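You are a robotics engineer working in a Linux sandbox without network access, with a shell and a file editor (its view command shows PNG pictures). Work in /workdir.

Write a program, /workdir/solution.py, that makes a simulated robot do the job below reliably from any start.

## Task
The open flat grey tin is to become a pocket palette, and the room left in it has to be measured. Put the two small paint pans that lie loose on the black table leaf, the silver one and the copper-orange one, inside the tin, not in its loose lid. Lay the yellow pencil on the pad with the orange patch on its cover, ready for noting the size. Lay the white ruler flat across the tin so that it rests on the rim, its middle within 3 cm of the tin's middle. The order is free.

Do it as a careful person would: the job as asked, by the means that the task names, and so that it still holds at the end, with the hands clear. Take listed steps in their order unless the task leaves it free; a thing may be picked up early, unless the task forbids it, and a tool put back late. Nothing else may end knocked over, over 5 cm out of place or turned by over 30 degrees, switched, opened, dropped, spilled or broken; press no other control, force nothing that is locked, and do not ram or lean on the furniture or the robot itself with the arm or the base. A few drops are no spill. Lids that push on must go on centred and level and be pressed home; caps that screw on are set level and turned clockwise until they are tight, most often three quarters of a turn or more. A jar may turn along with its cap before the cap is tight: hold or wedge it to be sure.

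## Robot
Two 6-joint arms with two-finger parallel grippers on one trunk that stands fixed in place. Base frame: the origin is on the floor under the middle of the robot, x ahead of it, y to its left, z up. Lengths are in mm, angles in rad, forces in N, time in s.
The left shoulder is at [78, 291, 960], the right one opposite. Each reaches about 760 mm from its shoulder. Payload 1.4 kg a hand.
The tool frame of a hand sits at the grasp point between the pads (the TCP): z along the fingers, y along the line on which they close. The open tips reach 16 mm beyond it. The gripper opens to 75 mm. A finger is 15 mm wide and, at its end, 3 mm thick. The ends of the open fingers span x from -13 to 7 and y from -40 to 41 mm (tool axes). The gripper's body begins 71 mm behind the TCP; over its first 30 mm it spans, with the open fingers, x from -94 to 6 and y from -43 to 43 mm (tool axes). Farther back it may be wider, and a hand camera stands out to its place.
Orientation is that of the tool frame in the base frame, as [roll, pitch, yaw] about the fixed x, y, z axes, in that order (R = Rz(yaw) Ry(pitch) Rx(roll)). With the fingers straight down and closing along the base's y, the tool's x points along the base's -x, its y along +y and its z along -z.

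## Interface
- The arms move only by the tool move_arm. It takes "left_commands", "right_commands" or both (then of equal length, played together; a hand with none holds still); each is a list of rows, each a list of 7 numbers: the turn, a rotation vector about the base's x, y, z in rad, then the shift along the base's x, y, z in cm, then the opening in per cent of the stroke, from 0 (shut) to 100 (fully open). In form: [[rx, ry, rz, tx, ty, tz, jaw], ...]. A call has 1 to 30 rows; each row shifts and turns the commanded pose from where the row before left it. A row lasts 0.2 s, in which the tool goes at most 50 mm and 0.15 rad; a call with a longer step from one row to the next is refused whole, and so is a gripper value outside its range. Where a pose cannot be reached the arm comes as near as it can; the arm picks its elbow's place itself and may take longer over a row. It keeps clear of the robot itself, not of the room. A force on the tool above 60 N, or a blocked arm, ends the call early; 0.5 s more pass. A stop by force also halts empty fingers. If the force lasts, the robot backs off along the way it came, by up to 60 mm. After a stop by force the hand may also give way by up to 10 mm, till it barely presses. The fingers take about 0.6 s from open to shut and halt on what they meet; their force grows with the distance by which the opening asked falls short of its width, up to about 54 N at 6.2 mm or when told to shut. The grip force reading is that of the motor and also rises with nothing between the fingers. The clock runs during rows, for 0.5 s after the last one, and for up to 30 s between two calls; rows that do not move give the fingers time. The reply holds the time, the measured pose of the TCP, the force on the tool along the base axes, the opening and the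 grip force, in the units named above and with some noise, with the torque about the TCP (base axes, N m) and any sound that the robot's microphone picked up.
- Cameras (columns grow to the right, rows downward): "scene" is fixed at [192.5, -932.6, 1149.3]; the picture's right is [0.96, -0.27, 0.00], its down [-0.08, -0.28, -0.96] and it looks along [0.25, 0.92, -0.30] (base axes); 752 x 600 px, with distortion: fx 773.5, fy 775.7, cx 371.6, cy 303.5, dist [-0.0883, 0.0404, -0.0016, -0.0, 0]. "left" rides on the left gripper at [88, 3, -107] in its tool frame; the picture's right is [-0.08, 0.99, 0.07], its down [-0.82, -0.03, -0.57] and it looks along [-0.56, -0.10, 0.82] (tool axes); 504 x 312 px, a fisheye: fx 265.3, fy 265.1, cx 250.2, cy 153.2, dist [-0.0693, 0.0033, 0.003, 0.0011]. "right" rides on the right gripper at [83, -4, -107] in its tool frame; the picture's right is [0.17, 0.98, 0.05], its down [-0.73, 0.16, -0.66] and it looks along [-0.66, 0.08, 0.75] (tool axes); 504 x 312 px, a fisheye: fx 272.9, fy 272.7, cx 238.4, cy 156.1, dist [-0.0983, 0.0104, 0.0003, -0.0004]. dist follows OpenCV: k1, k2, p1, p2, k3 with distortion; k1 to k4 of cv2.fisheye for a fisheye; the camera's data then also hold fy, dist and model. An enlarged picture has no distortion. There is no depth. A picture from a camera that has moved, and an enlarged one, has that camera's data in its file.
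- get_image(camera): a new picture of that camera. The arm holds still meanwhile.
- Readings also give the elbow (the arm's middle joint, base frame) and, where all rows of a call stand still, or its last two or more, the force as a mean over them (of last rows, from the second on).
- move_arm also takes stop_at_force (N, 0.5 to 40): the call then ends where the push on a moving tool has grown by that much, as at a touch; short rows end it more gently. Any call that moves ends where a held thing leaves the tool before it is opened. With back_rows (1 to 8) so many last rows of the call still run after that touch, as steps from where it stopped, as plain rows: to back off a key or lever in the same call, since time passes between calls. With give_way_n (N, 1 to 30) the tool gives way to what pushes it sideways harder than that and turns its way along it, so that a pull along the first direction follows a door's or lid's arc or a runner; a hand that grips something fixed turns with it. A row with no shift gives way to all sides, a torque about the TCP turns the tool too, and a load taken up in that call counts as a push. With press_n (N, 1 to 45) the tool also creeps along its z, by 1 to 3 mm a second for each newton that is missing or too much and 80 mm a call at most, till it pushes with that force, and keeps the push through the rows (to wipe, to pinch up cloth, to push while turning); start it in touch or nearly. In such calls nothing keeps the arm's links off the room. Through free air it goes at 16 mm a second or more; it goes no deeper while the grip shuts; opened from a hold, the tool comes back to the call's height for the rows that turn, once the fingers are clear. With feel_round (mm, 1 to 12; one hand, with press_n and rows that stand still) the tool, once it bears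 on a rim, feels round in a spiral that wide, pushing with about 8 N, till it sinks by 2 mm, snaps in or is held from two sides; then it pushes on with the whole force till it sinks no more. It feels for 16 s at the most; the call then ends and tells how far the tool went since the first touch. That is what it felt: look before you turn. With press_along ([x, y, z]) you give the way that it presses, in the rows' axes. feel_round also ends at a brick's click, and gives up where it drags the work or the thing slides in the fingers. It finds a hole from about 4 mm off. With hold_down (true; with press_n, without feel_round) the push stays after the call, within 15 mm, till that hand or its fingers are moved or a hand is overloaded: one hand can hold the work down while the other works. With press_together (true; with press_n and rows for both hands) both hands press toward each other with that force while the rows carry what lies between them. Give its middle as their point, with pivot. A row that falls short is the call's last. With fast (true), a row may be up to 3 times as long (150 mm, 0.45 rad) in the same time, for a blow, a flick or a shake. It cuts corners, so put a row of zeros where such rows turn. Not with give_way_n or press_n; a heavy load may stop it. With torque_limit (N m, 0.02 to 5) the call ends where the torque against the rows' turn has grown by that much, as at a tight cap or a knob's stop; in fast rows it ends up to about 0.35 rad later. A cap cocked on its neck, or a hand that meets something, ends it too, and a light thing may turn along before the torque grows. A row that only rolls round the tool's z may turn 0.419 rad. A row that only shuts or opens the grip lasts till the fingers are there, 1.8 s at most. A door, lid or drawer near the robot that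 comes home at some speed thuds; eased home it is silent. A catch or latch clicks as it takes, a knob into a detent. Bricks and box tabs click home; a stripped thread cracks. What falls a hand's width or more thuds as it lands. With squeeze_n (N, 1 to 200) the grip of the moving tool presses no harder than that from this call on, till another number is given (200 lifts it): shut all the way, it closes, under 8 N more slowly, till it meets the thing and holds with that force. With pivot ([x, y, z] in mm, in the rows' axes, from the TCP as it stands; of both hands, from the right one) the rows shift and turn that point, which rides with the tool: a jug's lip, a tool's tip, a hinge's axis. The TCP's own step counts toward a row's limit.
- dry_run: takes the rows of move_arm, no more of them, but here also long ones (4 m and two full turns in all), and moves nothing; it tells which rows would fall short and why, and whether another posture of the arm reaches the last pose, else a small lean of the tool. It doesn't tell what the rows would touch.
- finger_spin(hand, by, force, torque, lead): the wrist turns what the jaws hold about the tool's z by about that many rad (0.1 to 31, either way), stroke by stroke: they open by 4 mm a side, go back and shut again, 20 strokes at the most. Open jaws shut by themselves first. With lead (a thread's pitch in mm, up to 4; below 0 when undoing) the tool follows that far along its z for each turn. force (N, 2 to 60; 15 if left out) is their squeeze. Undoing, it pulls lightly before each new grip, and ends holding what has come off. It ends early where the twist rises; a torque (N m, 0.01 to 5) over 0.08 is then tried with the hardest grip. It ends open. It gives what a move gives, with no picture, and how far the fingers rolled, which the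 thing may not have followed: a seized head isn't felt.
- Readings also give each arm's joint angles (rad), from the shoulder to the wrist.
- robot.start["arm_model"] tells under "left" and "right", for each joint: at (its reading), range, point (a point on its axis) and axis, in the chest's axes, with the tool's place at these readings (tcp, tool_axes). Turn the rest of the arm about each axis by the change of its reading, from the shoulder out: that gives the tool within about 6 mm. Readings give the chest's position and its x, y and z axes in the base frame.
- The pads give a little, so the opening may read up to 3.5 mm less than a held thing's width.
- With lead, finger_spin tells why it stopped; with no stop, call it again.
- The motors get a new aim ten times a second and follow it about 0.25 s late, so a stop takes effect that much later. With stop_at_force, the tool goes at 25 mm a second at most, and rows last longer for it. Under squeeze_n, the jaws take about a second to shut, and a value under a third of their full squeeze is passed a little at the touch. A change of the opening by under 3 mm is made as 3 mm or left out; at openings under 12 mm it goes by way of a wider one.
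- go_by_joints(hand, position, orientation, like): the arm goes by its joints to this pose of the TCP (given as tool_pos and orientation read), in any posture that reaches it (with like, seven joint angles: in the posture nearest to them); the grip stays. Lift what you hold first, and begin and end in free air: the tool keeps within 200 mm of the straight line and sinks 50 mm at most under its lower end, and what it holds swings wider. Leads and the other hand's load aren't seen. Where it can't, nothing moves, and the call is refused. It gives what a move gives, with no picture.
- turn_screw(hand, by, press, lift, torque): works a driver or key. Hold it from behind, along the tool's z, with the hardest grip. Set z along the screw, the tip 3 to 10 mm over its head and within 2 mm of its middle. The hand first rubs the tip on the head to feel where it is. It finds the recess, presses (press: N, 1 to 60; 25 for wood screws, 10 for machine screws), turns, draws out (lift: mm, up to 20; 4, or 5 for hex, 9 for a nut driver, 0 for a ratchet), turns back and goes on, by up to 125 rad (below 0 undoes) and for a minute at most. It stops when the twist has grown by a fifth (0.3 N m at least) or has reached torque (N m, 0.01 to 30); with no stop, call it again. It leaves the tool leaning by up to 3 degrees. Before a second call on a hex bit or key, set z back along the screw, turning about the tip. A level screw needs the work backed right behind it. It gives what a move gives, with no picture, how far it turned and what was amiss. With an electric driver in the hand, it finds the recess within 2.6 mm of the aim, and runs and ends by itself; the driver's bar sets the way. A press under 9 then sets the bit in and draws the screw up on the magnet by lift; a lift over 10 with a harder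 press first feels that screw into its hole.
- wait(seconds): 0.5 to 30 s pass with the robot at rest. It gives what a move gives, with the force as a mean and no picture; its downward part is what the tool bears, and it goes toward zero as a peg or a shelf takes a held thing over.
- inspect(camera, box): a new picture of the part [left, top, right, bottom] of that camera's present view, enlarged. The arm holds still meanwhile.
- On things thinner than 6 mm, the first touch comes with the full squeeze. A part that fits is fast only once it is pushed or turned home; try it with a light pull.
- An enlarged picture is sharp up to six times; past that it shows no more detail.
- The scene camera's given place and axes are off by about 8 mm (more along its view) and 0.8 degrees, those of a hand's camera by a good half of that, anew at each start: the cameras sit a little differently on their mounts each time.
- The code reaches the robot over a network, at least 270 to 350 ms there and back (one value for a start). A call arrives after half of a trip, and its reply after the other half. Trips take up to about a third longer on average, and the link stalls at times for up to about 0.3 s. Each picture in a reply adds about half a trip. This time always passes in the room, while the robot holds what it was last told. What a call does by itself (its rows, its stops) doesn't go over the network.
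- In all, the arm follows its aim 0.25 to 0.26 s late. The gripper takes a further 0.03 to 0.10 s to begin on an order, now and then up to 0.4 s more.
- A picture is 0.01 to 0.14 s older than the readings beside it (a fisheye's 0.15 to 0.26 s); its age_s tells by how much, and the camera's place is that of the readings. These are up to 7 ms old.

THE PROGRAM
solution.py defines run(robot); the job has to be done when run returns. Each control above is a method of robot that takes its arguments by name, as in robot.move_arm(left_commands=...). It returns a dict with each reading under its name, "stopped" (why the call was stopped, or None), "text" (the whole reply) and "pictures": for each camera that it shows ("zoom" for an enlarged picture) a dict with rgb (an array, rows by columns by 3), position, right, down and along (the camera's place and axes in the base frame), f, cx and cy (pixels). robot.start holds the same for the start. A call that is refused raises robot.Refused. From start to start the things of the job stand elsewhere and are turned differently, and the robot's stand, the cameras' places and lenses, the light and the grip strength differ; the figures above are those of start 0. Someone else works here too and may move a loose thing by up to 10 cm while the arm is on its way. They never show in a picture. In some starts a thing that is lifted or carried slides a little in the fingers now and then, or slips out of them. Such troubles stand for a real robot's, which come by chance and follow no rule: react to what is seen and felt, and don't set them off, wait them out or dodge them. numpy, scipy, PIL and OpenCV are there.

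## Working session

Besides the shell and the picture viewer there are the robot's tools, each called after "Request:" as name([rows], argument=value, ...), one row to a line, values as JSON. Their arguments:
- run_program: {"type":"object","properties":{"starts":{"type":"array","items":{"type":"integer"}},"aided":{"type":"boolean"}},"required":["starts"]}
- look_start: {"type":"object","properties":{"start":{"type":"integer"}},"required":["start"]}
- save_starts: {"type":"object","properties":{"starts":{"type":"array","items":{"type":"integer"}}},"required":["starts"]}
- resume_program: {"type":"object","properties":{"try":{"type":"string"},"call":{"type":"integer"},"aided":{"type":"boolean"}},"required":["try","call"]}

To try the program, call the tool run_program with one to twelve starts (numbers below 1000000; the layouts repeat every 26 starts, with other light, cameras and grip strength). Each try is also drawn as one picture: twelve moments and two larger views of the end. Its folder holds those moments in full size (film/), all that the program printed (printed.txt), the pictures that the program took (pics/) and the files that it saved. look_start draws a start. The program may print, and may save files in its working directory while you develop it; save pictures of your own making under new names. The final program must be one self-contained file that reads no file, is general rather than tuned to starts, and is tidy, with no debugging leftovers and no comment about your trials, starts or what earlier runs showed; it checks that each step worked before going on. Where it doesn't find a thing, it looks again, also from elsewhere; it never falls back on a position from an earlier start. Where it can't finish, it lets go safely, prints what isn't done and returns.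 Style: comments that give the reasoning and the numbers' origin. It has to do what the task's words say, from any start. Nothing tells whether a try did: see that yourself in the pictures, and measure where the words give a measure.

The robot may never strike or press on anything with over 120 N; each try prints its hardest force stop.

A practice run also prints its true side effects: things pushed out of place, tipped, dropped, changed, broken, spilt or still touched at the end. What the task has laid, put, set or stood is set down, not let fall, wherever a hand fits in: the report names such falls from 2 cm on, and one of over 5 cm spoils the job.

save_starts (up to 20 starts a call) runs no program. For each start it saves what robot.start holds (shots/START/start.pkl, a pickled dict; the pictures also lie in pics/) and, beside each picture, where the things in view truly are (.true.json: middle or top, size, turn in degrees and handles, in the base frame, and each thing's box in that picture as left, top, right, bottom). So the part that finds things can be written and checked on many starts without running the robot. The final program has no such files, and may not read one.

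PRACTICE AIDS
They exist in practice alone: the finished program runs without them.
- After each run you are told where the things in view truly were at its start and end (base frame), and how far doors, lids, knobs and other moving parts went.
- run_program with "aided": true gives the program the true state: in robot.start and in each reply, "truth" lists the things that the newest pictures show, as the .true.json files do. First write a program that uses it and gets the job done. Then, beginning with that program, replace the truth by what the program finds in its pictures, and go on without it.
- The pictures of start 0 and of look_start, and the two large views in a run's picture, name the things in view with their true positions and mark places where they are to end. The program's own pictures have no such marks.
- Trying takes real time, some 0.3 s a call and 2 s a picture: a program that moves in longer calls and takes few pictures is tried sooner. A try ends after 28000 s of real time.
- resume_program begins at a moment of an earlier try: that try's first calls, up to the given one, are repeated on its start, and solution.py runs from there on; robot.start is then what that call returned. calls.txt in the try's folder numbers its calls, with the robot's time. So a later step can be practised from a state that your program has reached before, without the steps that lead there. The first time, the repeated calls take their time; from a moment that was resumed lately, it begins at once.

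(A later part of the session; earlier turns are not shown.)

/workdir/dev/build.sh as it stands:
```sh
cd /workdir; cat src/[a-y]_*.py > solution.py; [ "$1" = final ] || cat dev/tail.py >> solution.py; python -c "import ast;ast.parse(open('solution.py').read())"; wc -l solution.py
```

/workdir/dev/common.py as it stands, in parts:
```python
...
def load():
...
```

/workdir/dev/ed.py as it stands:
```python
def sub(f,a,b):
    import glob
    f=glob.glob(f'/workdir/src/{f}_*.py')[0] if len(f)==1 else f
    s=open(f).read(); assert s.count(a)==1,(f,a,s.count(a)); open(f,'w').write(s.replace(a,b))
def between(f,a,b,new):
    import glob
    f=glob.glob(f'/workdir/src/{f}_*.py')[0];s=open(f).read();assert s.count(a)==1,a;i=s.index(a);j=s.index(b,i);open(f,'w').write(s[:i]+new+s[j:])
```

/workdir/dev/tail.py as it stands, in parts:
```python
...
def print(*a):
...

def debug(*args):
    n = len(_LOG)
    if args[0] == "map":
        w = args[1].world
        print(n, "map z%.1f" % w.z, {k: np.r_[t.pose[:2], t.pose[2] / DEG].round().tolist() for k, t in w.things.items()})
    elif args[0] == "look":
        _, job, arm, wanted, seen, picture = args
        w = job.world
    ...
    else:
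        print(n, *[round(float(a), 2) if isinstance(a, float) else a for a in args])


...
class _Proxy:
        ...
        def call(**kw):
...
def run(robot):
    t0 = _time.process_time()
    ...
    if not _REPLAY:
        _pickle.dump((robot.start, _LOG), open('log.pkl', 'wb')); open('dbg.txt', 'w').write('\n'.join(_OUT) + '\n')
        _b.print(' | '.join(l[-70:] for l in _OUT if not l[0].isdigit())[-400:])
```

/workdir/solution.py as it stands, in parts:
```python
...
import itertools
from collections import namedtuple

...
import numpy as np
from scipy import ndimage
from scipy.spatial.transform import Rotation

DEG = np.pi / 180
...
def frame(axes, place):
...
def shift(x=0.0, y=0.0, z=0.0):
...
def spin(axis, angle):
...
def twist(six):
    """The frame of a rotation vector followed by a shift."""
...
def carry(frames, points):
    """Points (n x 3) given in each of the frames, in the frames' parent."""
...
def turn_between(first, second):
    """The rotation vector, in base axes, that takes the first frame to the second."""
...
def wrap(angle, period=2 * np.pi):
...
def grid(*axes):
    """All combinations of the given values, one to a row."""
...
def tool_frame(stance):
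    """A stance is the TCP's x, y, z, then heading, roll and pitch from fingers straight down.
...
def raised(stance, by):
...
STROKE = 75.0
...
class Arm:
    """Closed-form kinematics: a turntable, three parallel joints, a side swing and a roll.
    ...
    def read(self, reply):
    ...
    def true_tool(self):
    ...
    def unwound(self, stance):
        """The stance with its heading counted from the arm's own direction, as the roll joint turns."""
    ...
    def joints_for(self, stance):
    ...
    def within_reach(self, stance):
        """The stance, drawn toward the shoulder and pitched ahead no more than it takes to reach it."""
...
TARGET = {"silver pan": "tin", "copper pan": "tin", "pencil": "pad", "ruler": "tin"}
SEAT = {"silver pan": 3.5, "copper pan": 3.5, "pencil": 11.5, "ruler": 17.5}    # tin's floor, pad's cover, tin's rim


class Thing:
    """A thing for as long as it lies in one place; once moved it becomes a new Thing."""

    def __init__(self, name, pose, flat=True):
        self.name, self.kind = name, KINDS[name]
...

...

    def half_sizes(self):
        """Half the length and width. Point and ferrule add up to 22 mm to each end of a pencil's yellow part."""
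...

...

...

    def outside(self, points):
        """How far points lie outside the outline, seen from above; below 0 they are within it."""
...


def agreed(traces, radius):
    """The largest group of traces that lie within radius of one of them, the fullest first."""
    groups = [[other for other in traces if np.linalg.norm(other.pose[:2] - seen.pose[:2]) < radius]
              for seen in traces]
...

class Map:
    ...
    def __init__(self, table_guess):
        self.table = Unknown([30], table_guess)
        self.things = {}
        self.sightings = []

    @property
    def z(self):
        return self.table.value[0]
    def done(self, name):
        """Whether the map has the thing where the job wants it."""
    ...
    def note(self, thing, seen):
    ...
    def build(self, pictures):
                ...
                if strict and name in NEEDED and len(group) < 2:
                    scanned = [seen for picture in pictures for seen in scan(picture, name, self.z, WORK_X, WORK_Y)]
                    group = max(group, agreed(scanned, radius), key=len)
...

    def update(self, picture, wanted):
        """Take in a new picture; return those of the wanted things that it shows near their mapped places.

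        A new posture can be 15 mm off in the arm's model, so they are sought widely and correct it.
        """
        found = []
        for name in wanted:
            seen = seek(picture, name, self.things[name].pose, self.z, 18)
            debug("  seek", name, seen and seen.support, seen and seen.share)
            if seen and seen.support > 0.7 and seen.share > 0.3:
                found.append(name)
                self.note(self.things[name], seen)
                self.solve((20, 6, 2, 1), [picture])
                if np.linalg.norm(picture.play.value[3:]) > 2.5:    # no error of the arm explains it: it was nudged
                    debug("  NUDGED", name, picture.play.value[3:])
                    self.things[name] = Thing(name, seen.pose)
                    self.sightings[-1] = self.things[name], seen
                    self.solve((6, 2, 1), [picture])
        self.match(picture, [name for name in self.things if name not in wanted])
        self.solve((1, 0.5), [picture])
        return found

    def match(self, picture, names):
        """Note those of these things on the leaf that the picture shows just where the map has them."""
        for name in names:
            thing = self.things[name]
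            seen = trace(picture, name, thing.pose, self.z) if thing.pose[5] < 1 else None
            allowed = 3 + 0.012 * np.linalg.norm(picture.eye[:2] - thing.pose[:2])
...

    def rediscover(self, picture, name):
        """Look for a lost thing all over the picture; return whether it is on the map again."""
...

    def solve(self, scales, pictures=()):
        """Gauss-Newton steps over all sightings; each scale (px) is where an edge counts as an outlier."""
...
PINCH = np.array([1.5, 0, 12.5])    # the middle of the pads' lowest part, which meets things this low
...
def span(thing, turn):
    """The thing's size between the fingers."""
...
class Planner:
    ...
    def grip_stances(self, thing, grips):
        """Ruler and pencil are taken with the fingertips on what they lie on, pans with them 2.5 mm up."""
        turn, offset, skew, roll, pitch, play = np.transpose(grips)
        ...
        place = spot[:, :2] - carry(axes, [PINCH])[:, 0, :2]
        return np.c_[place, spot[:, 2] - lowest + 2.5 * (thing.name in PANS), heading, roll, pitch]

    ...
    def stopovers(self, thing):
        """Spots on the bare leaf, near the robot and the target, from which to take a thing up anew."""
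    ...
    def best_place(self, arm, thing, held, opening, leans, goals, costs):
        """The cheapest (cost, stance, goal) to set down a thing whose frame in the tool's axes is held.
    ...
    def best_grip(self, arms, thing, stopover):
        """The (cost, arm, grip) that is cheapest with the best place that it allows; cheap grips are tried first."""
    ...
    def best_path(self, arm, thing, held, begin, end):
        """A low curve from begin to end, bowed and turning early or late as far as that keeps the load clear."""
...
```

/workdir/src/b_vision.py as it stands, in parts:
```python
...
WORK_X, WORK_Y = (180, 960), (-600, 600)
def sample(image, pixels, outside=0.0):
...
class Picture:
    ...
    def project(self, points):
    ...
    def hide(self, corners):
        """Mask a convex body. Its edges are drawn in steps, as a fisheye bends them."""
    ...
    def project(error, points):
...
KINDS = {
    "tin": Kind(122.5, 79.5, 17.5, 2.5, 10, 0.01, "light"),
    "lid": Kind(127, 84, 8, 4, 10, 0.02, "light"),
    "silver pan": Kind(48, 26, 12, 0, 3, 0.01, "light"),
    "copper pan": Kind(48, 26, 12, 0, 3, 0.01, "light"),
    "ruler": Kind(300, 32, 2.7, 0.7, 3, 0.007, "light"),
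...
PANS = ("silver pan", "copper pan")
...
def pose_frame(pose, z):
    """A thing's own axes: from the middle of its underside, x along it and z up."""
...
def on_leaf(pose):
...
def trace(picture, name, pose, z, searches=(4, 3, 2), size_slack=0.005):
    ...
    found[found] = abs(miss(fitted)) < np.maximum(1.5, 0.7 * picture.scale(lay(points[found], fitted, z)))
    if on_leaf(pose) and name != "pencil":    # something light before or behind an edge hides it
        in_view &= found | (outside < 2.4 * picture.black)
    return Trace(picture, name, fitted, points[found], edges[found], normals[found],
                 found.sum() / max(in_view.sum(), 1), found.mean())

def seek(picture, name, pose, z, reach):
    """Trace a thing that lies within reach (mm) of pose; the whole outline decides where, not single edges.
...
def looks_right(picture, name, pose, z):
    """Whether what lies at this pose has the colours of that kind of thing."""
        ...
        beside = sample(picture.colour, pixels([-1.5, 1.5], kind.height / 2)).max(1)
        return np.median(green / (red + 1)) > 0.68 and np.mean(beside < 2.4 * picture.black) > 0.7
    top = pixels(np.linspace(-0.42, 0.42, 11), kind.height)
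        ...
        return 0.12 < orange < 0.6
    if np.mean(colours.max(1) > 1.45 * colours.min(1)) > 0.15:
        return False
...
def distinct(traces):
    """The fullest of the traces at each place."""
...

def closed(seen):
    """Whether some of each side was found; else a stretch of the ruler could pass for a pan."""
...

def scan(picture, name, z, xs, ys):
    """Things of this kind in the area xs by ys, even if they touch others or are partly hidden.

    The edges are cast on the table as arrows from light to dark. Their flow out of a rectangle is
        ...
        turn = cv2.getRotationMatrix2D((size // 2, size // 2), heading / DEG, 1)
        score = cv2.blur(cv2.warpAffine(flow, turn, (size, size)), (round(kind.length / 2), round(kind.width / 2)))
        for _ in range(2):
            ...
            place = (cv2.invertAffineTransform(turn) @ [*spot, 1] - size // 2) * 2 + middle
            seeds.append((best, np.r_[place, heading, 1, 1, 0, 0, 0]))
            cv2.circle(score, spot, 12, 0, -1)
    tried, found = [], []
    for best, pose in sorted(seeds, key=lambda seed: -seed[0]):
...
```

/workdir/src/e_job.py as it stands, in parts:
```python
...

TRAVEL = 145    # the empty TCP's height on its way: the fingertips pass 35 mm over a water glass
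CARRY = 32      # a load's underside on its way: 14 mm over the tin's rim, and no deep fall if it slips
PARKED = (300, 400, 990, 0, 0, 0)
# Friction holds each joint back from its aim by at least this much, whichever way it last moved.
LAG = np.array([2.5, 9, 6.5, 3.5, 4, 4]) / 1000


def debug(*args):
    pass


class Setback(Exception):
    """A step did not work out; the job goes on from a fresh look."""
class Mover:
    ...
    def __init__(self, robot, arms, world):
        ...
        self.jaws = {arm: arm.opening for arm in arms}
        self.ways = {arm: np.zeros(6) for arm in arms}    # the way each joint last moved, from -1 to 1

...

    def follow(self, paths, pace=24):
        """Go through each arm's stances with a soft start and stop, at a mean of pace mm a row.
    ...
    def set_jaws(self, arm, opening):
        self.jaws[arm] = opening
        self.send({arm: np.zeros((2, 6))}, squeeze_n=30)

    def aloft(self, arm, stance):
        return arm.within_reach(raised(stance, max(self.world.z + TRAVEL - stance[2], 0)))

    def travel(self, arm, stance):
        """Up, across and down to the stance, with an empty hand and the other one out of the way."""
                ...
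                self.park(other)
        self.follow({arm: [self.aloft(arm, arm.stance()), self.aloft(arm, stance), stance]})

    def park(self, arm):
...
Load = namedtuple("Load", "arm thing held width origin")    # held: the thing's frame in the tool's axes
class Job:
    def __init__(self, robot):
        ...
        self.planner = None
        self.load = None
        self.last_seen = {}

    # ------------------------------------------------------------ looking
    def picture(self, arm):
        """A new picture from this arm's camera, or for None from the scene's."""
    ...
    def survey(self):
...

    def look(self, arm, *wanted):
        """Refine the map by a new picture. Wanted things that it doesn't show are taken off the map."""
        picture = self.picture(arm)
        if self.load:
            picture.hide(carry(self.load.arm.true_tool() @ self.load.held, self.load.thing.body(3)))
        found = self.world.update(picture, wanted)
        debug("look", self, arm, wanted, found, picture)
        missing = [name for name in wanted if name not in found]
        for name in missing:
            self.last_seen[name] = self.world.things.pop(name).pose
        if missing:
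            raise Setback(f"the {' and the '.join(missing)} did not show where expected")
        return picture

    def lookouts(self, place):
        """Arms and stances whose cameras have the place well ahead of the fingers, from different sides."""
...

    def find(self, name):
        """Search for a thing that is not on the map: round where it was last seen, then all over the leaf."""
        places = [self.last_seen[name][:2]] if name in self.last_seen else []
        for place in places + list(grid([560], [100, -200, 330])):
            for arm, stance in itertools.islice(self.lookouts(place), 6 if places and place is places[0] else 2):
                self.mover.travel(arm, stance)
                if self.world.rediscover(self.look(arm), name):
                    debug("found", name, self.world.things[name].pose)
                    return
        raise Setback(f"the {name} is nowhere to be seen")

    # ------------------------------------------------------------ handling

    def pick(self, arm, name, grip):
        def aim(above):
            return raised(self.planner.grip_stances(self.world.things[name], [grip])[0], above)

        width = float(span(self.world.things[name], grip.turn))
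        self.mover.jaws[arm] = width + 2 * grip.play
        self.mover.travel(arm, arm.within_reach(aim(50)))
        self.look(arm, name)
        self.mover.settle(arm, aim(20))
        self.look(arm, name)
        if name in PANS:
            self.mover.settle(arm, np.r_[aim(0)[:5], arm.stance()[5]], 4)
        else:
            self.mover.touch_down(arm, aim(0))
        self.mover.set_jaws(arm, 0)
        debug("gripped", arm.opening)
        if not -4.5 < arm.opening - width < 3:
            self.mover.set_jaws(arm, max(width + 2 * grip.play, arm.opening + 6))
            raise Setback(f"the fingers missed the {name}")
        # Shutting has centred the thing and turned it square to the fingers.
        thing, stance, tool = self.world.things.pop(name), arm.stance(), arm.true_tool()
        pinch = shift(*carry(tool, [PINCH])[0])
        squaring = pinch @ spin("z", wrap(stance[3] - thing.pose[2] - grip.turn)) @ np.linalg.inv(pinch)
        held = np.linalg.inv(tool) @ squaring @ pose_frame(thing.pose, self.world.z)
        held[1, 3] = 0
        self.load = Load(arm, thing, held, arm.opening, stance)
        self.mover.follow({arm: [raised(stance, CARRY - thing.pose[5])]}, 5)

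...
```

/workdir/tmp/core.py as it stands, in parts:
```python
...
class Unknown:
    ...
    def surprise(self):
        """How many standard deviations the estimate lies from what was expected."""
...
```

View /workdir/tmp/h.png

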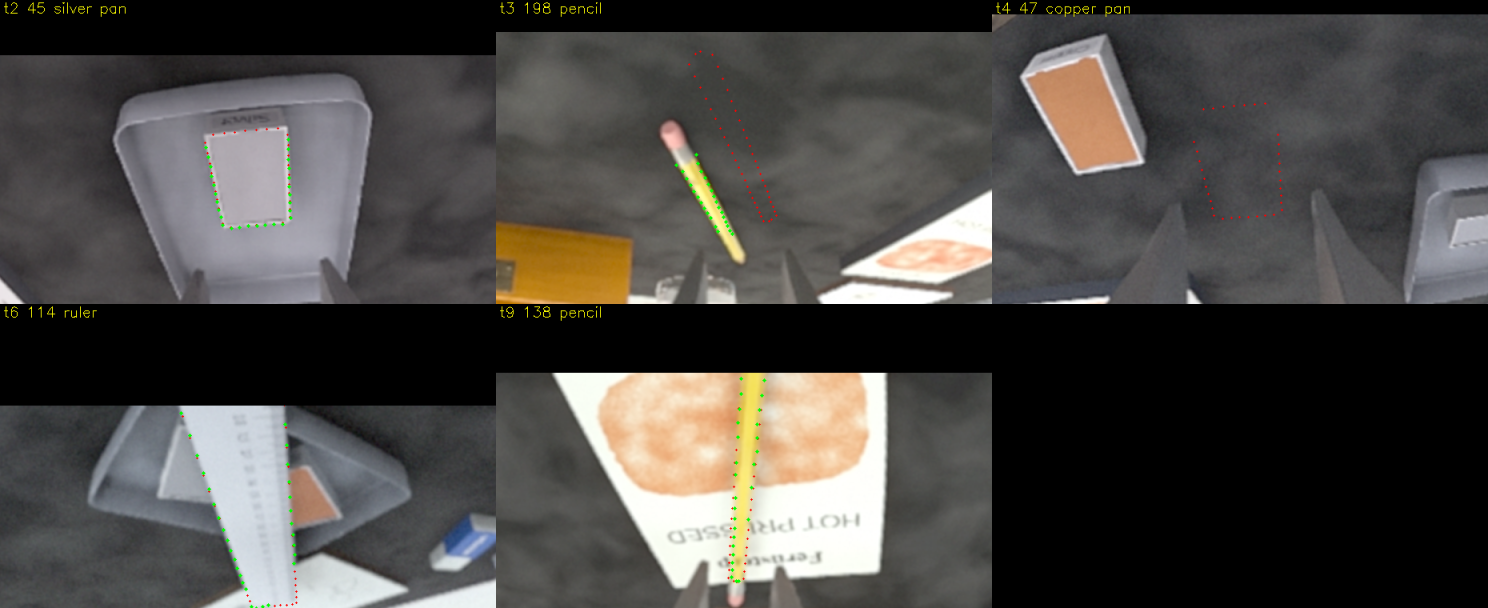

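```bash
cd /workdir && python - <<'EOF'
import sys;sys.path.insert(0,'dev')
from ed import *
# ---------------- vision
sub('b','''    if on_leaf(pose) and name != "pencil":    # something light before or behind an edge hides it
        in_view &= found | (outside < 2.4 * picture.black)
''','''    if name == "pencil":    # colour edges are soft: only a lack of yellow speaks against it
        in_view &= found | (inside < 0.5 * np.percentile(inside[in_view], 75))
    elif on_leaf(pose) or name not in PANS:    # something light before or behind an edge hides it
        in_view &= found | (outside < 2.4 * picture.black)
''')
sub('b','''def seek(picture''','''def sides_found(seen):
    """How many of its two ends and of its two long sides a trace has."""
    kind = KINDS[seen.name]
    sides = np.trunc(seen.points[:, :2] / [kind.length, kind.width] * 2.01)
    if seen.name == "pencil":
        return np.array([len(set(sides[:, 0]) - {0}), 2])
    return sum(np.sum(sides == way, 0) >= 4 for way in (-1, 1))


def convincing(seen):
    """Whether a trace confirms a thing and fixes it both ways; a pencil may be somewhat off along itself."""
    return bool(seen and seen.support > 0.7 and seen.share > 0.3 and (seen.name == "pencil" or sides_found(seen).all()))


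def seek(picture''')
sub('b','1.45 * colours.min(1)) > 0.15:','1.45 * colours.min(1)) > (0.3 if name == "tin" else 0.15):    # it may hold the copper pan')
sub('b','''        return np.median(green / (red + 1)) > 0.68 and np.mean(beside < 2.4 * picture.black) > 0.7''','''        return np.median(green / (red + 1)) > 0.68 and (np.mean(beside < 2.4 * picture.black) > 0.7 or not on_leaf(pose))''')
between('b','def closed(seen):','def scan(','')
sub('b','''def scan(picture, name, z, xs, ys):
    """Things of this kind in the area xs by ys, even if they touch others or are partly hidden.
''','''def scan(picture, name, sizes, z, xs, ys):
    """The six likeliest poses of a thing in the area xs by ys, even if it touches others or is partly hidden.
''')
sub('b','''(round(kind.length / 2), round(kind.width / 2)))''','''(round(kind.length * sizes[0] / 2), round(kind.width / 2)))''')
sub('b','np.r_[place, heading, 1, 1, 0, 0, 0]','np.r_[place, heading, sizes, 0, 0, 0]')
s=open('src/b_vision.py').read();i=s.index('    tried, found = [], []')
open('src/b_vision.py','w').write(s[:i]+'''    poses = []
    for _, pose in sorted(seeds, key=lambda seed: -seed[0]):
        if all(np.hypot(np.linalg.norm((pose - other)[:2]), 40 * wrap(pose[2] - other[2], np.pi)) > 15 for other in poses):
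            poses.append(pose)
    return poses[:6]


''')
sub('a','from scipy import ndimage\n','from scipy import ndimage, optimize\n')
# ---------------- map
sub('c','''

def agreed(''','''
    def top(self, points):
        """Its height under these points. The tin's wall is 3 mm thick."""
        gap = self.outside(points)
        hollow = (gap < -3) & (self.name in ("tin", "lid"))
        return np.where(gap < 0, self.pose[5] + np.where(hollow, FLOOR, self.kind.height), 0)


def agreed(''')
between('c','SEAT = {','\n\n\nclass Thing','''FLOOR = 3.5    # of the tin
SEAT = {"silver pan": FLOOR, "copper pan": FLOOR, "pencil": KINDS["pad"].height, "ruler": KINDS["tin"].height}''')
sub('c','''        self.things = {}
        self.sightings = []

''','''        self.things = {}
        self.lost = {}    # the last known poses of things that have gone from the map
        self.sightings = []

''')
sub('c','''scanned = [seen for picture in pictures for seen in scan(picture, name, self.z, WORK_X, WORK_Y)]''','''scanned = [seen for picture in pictures for seen in self.candidates(picture, name, WORK_X, WORK_Y)]''')
between('c','    def update(','    def match(','''    def update(self, picture, wanted):
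        """Take in a new picture. Wanted things that it doesn't show near their mapped places are lost.

        A new posture can be 15 mm off in the arm's model, so they are sought widely and correct it.
        The uppermost come first, as they hide what lies under them.
        """
        for name, thing in sorted(self.things.items(), key=lambda item: -item[1].pose[5]):
            body = carry(pose_frame(thing.pose, self.z), thing.body(2))
            if name in wanted and (name not in PANS or sample(picture.clear, picture.project(body)).mean() > 0.7):
                seen = seek(picture, name, thing.pose, self.z, 18)
                debug("  seek", name, seen and seen.support, seen and seen.share, seen and sides_found(seen))
                if not convincing(seen):
                    self.lost[name] = self.things.pop(name).pose
                    continue
                self.note(thing, seen)
                self.solve((20, 6, 2, 1), [picture])
                if picture.play.surprise() > 5:    # no error of the arm explains it: the thing was nudged
                    debug("  NUDGED", name, picture.play.surprise())
                    self.things[name] = Thing(name, seen.pose)
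                    self.sightings[-1] = self.things[name], seen
                    self.solve((6, 2, 1), [picture])
            if thing.pose[5] > 2 * FLOOR:
                picture.hide(carry(pose_frame(self.things[name].pose, self.z), thing.body(2)))
        self.match(picture, [name for name in self.things if name not in wanted])
        self.solve((1, 0.5), [picture])

''')
sub('c','if thing.pose[5] < 1 else None','if on_leaf(thing.pose) else None')
between('c','    def rediscover(','    def solve(','''    def resting(self, name, pose):
        """The pose with the height and tilt at which the thing's middle lies lowest on the other things.

        Its outermost 4 mm are left out: by that much a thing beside another may seem to overlap it.
        """
        if name not in TARGET:
            return pose
        a, b = np.maximum(Thing(name, pose).half_sizes() - 4, 1)
        spots = grid(np.linspace(-a, a, int(a) + 1), np.linspace(-b, b, int(b) + 1), [1])
        places = carry(shift(*pose[:2]) @ spin("z", pose[2]), spots)
        below = [thing.top(places) for other, thing in self.things.items() if other != name and thing.pose[5] < 15]
        slope_x, slope_y, height = optimize.linprog([0, 0, 1], -spots, -np.max([0 * places[:, 0], *below], 0),
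                                                    bounds=[(-1, 1), (-b / 12, b / 12), (0, None)]).x
        return np.r_[pose[:5], height, -np.arctan(slope_x), np.arctan(slope_y)]

    def candidates(self, picture, name, xs, ys):
        """Traces of what may be this thing. A pan has to show all four sides, or the ruler's end would do."""
        found = []
        for pose in scan(picture, name, self.lost.get(name, np.ones(5))[3:5], self.z, xs, ys):
            # What lies higher than the scan took it to be is nearer to the camera.
            pose[:2] += (picture.eye[:2] - pose[:2]) * self.resting(name, pose)[5] / (picture.eye[2] - self.z)
            seen = seek(picture, name, self.resting(name, pose), self.z, 6)
            if (convincing(seen) and seen.share > 0.55 and sides_found(seen).sum() >= 3 + (name in PANS)
                    and looks_right(picture, name, seen.pose, self.z)):
                found.append(seen)
        return distinct(found)

    def rediscover(self, name, pictures, xs, ys):
        """Put a lost thing back on the map if the newest picture shows it and an earlier one bears that out."""
        unmoved = [seek(pictures[-1], name, self.lost[name], self.z, 12)] if name in self.lost else []
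        for seen in sorted(filter(convincing, unmoved + self.candidates(pictures[-1], name, xs, ys)),
                           key=lambda t: -t.support * t.share):
            others = list(filter(convincing, (seek(picture, name, seen.pose, self.z, 9) for picture in pictures[:-1])))
            debug("  candidate", name, seen.pose, seen.support, seen.share, len(others))
            if others:
                pose = self.resting(name, seen.pose)
                self.things[name] = Thing(name, pose, flat=on_leaf(pose))
                for sighting in (seen, *others):
                    self.note(self.things[name], sighting)
                self.solve((6, 2, 1, 0.5), pictures)
                self._move_riders(name)
                return True
        return False

    def _move_riders(self, name):
        """What lay in or on a thing that was moved is expected to have gone with it."""
        now = self.things[name].pose
        before = self.lost.pop(name, now)
        turn = wrap(now[2] - before[2], np.pi)
        for rider, thing in self.things.items():
            if TARGET.get(rider) == name and not on_leaf(thing.pose):
                place = now[:2] + spin("z", turn)[:2, :2] @ (thing.pose - before)[:2]
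                self.things[rider] = Thing(rider, np.r_[place, thing.pose[2] + turn, thing.pose[3:]])

''')
# ---------------- plan
sub('d','''"""Ruler and pencil are taken with the fingertips on what they lie on, pans with them 2.5 mm up."""''','''"""The things are so low that the fingertips go right down on what they lie on."""''')
sub('d',' - lowest + 2.5 * (thing.name in PANS),',' - lowest,')
# ---------------- job
between('e','TRAVEL = 145','def debug','''TRAVEL = 145    # the empty TCP's height on its way: the fingertips pass 35 mm over a water glass
CARRY = 34      # a load's underside on its way: 16 mm over the tin's rim, and no deep fall if it slips
PARKED = (300, 400, 990, 0, 0, 0)
# Friction holds each joint back from its aim by at least this much, whichever way it last moved.
LAG = np.array([2.5, 9, 6.5, 3.5, 4, 4]) / 1000
# Aimed this far ahead, the shoulder lowers a free hand by some 5 mm, or presses it on with some 4 N.
LEAN = np.array([0, 21, 0, 0, 0, 0]) / 1000


''')
between('e','        self.ways = {arm','    def follow(','''        # Rows count from the last aim, which no reading tells, so it is kept by dead reckoning.
        # doubt is the variance of that reckoning, as a multiple of the variance of one arrival.
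        self.aims = {arm: arm.reading for arm in arms}
        self.doubt = dict.fromkeys(arms, 0.0)

    def send(self, joints, **options):
        """Aim each arm at these postures in turn, in rows that fit the limits of a row and of a call."""
        steps = {}
        for arm, postures in joints.items():
            aims = np.array([self.aims[arm], *arm.tool(np.array(postures), Arm.AS_READ)])
            steps[arm] = np.c_[turn_between(aims[:-1], aims[1:]), np.diff(aims[:, :3, 3], axis=0)]
            self.aims[arm] = aims[-1]
        self.play(steps, **options)

    def play(self, steps, **options):
        sizes = [np.linalg.norm(rows.reshape(-1, 2, 3), axis=2) / [0.145, 49] for rows in steps.values()]
        parts = np.max(sizes, axis=(0, 2)).astype(int) + 1
        commands = {}
        for arm, rows in steps.items():
            rows = np.repeat(rows / parts[:, None], parts, axis=0) / [1, 1, 1, 10, 10, 10]
            jaw = float(min(100 * self.jaws[arm] / STROKE, 100))
            commands[arm.name + "_commands"] = [row + [jaw] for row in rows.tolist()]
        for first in range(0, parts.sum(), 30):
            try:
                reply = self.robot.move_arm(**{key: rows[first:first + 30] for key, rows in commands.items()}, **options)
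            except self.robot.Refused as refusal:
                reply = {**self.robot.wait(seconds=0.5), "stopped": refusal}
            for arm in self.arms:
                arm.read(reply)
            if reply["stopped"]:
                for arm in steps:
                    self.aims[arm], self.doubt[arm] = arm.reading, 10
                raise Setback(f"a move was stopped ({reply['stopped']})")

''')
between('e','    def follow(','    def aloft(','''    def follow(self, paths, pace=24, free=True):
        """Go through each arm's stances with a soft start and stop, at a mean of pace mm a row.

        Where the hand ends in free air, its miss corrects a doubtful reckoning of the aim.
        """
        paths = {arm: np.array([arm.unwound(s) for s in (arm.stance(), *path)]) for arm, path in paths.items()}
        # A radian counts as 310 mm, as in the limits of a row.
        marks = {arm: np.r_[0, np.linalg.norm(np.diff(path, axis=0) * [1, 1, 1, 310, 310, 310], axis=1).cumsum()]
                 for arm, path in paths.items()}
        length = max(mark[-1] for mark in marks.values())
        t = np.linspace(0, 1, int(min(length / pace, max(27, length / 28))) + 3)
        t = np.r_[t * t * (3 - 2 * t), 1]
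        postures, ends = {}, {}
        for arm, path in paths.items():
            joints = arm.joints_for(np.transpose([np.interp(t * marks[arm][-1], marks[arm], part) for part in path.T]))
            ways = [np.zeros(6)]
            for change in np.diff(joints, axis=0):    # where a joint turns back, its aim leaps across the lag
                ways.append(np.clip(ways[-1] + change / 0.004, -1, 1))
            postures[arm], ends[arm] = (joints + LAG * ways)[1:], arm.tool(joints[-1], Arm.AS_READ)
        self.send(postures)
        for arm, end in ends.items():
            debug("  miss", arm.name, length, arm.joints[2], (arm.unwound(arm.stance()) - paths[arm][-1]) * [1, 1, 1, 57, 57, 57], free)
            if free:
                self.doubt[arm] /= 1 + self.doubt[arm]
                miss = np.r_[turn_between(end, arm.reading), (arm.reading - end)[:3, 3]] * self.doubt[arm]
                self.aims[arm] = frame((twist(miss) @ self.aims[arm])[:3, :3], self.aims[arm][:3, 3] + miss[3:])

    def hover(self, arm, stance, pace=6):
        """Go to a stance low over the things; friction can leave the hand a centimetre too low at first."""
        for _ in range(3):
            self.follow({arm: [stance]}, pace)
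            if arm.stance()[2] > stance[2] - 7:
                break

    def touch_down(self, arm, stance):
        """Sink to the stance and on, until the hand stops following; return how far above the stance that is."""
        self.follow({arm: [raised(stance, 0.8 * (arm.stance()[2] - stance[2])), stance]}, 4, free=False)
        for _ in range(6):
            height = arm.stance()[2]
            self.send({arm: [arm.joints + LEAN] * 2})
            debug("  touch", (arm.unwound(arm.stance()) - arm.unwound(stance)) * [1, 1, 1, 57, 57, 57], arm.stance()[2] - height)
            if arm.stance()[2] > height - 1.2:
                break
        return arm.stance()[2] - stance[2]

    def set_jaws(self, arm, opening):
        self.jaws[arm] = opening
        self.play({arm: np.zeros((2, 6))}, squeeze_n=30)

''')
sub('e','''        self.load = None
        self.last_seen = {}
''','''        self.load = None
        self.latest = None    # the newest picture
''')
between('e','    def look(self','    def lookouts(','''    def look(self, arm, *wanted):
        """Refine the map by a new picture, which has to show the wanted things where the map has them."""
        self.latest = self.picture(arm)
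        if self.load:
            self.latest.hide(carry(self.load.arm.true_tool() @ self.load.held, self.load.thing.body(3)))
        self.world.update(self.latest, wanted)
        missing = [name for name in wanted if name not in self.world.things]
        debug("look", self, arm, wanted, [name for name in wanted if name not in missing], self.latest)
        if missing:
            raise Setback(f"the {' and the '.join(missing)} did not show where expected")

''')
s=open('src/e_job.py').read();i=s.index('    def find(self')
open('src/e_job.py','w').write(s[:i]+'''    def find(self, name):
        """Search for a thing that is not on the map: round where it was last known, then all over the leaf."""
        searches = [(view, (WORK_X, WORK_Y)) for place in grid([560], [100, -200, 330])
                    for view in itertools.islice(self.lookouts(place), 2)]
        if name in self.world.lost:
            place = self.world.lost[name][:2]
            reach = 130 + KINDS[name].length / 2    # it may have been moved by 100 mm
            searches[:0] = [(view, place[:, None] + [-reach, reach]) for view in self.lookouts(place)]
        pictures = []
        for (arm, stance), area in searches:
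            self.mover.travel(arm, stance, 0)
            self.look(arm)
            pictures.append(self.latest)
            if len(pictures) > 1 and self.world.rediscover(name, pictures, *area):
                debug("found", name, self.world.things[name].pose * [1, 1, 57.3, 100, 100, 1, 57.3, 57.3])
                return
        raise Setback(f"the {name} is nowhere to be seen")

    def review(self):
        """See from above that all that was done still holds."""
        for target in ("pad", "tin"):
            placed = [name for name in TARGET if TARGET[name] == target and self.world.done(name)]
            if placed:
                arm, stance = next(self.lookouts(self.world.things[target].pose[:2]))
                self.mover.travel(arm, stance, STROKE)
                self.look(arm, target, *placed)

    # ------------------------------------------------------------ handling

    def pick(self, arm, name, grip):
        def aim(above):
            return raised(self.planner.grip_stances(self.world.things[name], [grip])[0], above)

        width = float(span(self.world.things[name], grip.turn))
        self.mover.travel(arm, arm.within_reach(aim(50)), width + 2 * grip.play)
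        self.look(arm, name)
        self.mover.hover(arm, aim(24))
        self.look(arm, name)
        above = self.mover.touch_down(arm, aim(0))
        if above < 5:
            self.mover.set_jaws(arm, 0)
        debug("gripped", above, arm.opening)
        if not -4.5 < arm.opening - width < 3:    # the pads give by up to 3.5 mm
            self.mover.set_jaws(arm, max(width + 2 * grip.play, arm.opening + 6))
            self.back_off(arm)
            raise Setback(f"the fingers missed the {name}")
        # Shutting has centred the thing and turned it square to the fingers.
        thing, stance = self.world.things.pop(name), arm.stance()
        tool = tool_frame(raised(stance, -above))
        pinch = shift(*carry(tool, [PINCH])[0])
        squaring = pinch @ spin("z", wrap(stance[3] - thing.pose[2] - grip.turn)) @ np.linalg.inv(pinch)
        held = np.linalg.inv(tool) @ squaring @ pose_frame(thing.pose, self.world.z)
        held[1, 3] = 0
        self.load = Load(arm, thing, held, arm.opening, stance)
        self.lift()

    def holding(self):
        return self.load.arm.opening > self.load.width - 3.5

    def lift(self):
        arm = self.load.arm
        height = (arm.true_tool() @ self.load.held)[2, 3] - self.world.z
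        self.mover.hover(arm, raised(arm.stance(), CARRY - height))

    def bring(self, stance):
        arm, thing, held = self.load[:3]
        self.mover.follow({arm: self.planner.best_path(arm, thing, held, arm.stance(), stance)}, 12)

    def put(self, stopover):
        def plan(leans, pull):
            if not self.holding():
                raise Setback(f"the {thing.name} has slipped out")
            goals, costs = self.planner.stopovers(thing) if stopover else self.planner.goals(thing)
            here = arm.true_tool() @ self.load.held
            away = np.c_[goals[:, :2] - here[:2, 3], 60 * wrap(goals[:, 2] - np.arctan2(here[1, 0], here[0, 0]))]
            costs = costs + pull * np.linalg.norm(away, axis=1)
            cost, stance, goal = self.planner.best_place(arm, thing, self.load.held, arm.opening, leans, goals, costs)
            debug("place", cost, stance)
            if stance is None:
                raise Setback(f"no place for the {thing.name} is within reach")
            return stance, goal[3]

        arm, thing = self.load[:2]
        targets = [] if stopover else [TARGET[thing.name]]
        self.look(arm)
        leans = self.load.origin[4:] + grid([0], np.arange(-6, 7, 1.5) * DEG)
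        stance, seat = plan(leans[leans[:, 1] < 43 * DEG], 0)
        self.bring(raised(stance, CARRY - seat))
        self.look(arm, *targets)
        stance, seat = plan(stance[None, 4:], 0.04)
        if np.linalg.norm((stance - arm.stance())[:2]) > 7:
            self.mover.hover(arm, raised(stance, CARRY - seat))
        above = self.mover.touch_down(arm, stance)
        debug("set down", above, arm.opening)
        if abs(above) > 6 or not self.holding():
            raise Setback(f"the {thing.name} did not come down on its seat")
        self.let_go(seat)
        for target in targets:    # the touch may have shifted it
            self.world.things[target] = Thing(target, self.world.things[target].pose)
        self.look(arm, *targets, thing.name)

    def let_go(self, seat):
        """Stop pressing, open just enough, rise clear, and enter the load in the map where the hand left it."""
        arm, thing, held = self.load[:3]
        self.mover.send({arm: [arm.joints + LEAN / 3]})
        place = arm.true_tool() @ held
        pose = np.r_[place[:2, 3], np.arctan2(place[1, 0], place[0, 0]), thing.pose[3:5], seat, 0, 0]
        self.load, self.world.things[thing.name] = None, Thing(thing.name, pose)
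        self.mover.set_jaws(arm, arm.opening + (9 if thing.name in PANS else 14))
        self.back_off(arm)

    def back_off(self, arm):
        self.mover.follow({arm: [raised(arm.stance(), 25), arm.within_reach(raised(arm.stance(), 55))]}, 7)

    def transfer(self, name, stopovers=(False, True)):
        """Take the thing to its target; where no one grip reaches both, to a spot in between."""
        for stopover in stopovers:
            cost, arm, grip = self.planner.best_grip(self.arms, self.world.things[name], stopover)
            if arm:
                debug("plan", name, cost, arm.name, np.array(grip) * [57.3, 1, 57.3, 57.3, 57.3, 1], stopover)
                self.pick(arm, name, grip)
                self.put(stopover)
                return
        raise Setback(f"the {name} is out of reach")

    def unload(self):
        """After a setback, put a load back where it was taken from, or note that it is gone."""
        arm, thing, held, _, origin = self.load
        if self.holding():
            self.lift()
            self.bring(raised(origin, CARRY - thing.pose[5]))
            self.mover.touch_down(arm, origin)
            self.let_go(thing.pose[5])
        else:
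            place = arm.true_tool() @ held
            pose = np.r_[place[:2, 3], np.arctan2(place[1, 0], place[0, 0]), thing.pose[3:]]
            self.load, self.world.lost[thing.name] = None, self.world.resting(thing.name, pose)

    def advance(self, name):
        """One go at getting this thing to its target."""
        if self.load:
            self.unload()
        for needed in (TARGET[name], name):
            if needed not in self.world.things:
                self.find(needed)
        if self.world.done(name):
            return
        if name in PANS and self.world.done("ruler"):    # it bars the way into the tin
            self.transfer("ruler", [True])
        self.transfer(name)

    def work(self):
        self.survey()
        goes = Counter()
        while goes["review"] < 4:
            todo = [name for name in TARGET if not self.world.done(name) and goes[name] < 6]
            goes[todo[0] if todo else "review"] += 1
            try:
                if todo:
                    self.advance(todo[0])
                elif self.load:
                    self.unload()
                else:
                    self.review()
                    break
            except Setback as setback:
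                print("SETBACK", setback)
                if "nowhere" in str(setback):
                    goes[todo[0]] += 5
        for arm in self.arms:
            self.mover.park(arm)
        print("NOT DONE", [name for name in TARGET if not self.world.done(name)])


def run(robot):
    Job(robot).work()
''')
sub('a','import namedtuple','import Counter, namedtuple')
sub('e','''    def travel(self, arm, stance):''','''    def travel(self, arm, stance, opening):''')
sub('e','''        self.follow({arm: [self.aloft(arm, arm.stance()), self.aloft(arm, stance), stance]})''','''        self.jaws[arm] = opening
        self.follow({arm: [self.aloft(arm, arm.stance()), self.aloft(arm, stance), stance]})''')
sub('dev/tail.py',"l[-70:] for l in _OUT","l[-70:].replace('SETBACK the ','').replace(' did not show where expected','?') for l in _OUT")
EOF
sh dev/build.sh; python dev/replay.py runs/009_start1 solution.py 2>&1 | cut -c1-220 | tail -8; python dev/t_l1.py
```

```text
1553 solution.py
1   miss left 448.6 2.0 [-1.2 -0.4  0.3  0.1  0.  -0.1] True
1   miss right 448.6 2.0 [-0.3  0.9  0.5 -0.1 -0.1  0. ] True
5   miss left 1.56 2.01 [ 0.5  0.2 -3.  -0.3 -0.1 -0.4] True
5   miss right 1.56 2.0 [-0.1 -0.1  0.4 -0.1 -0.   0. ] True
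runs/009_start1 diverged at 11: move_arm vs get_image
t2 45 silver pan 34 ['0.79 0.79', '1.00 1.00', '1.00 1.00']
t3 198 pencil 53 ['0.61 0.58', '0.63 0.56', '0.72 0.58']
t4 47 copper pan 42 [None, None, None]
{'silver pan': (23, np.float64(0.98)), 'tin': (34, np.float64(0.98)), 'copper pan': (16, np.float64(1.0)), 'pencil': (21, np.float64(0.99)), 'pad': (13, np.float64(1.0)), 'ruler': (15, np.float64(1.0))} 0.0440828800201416
```

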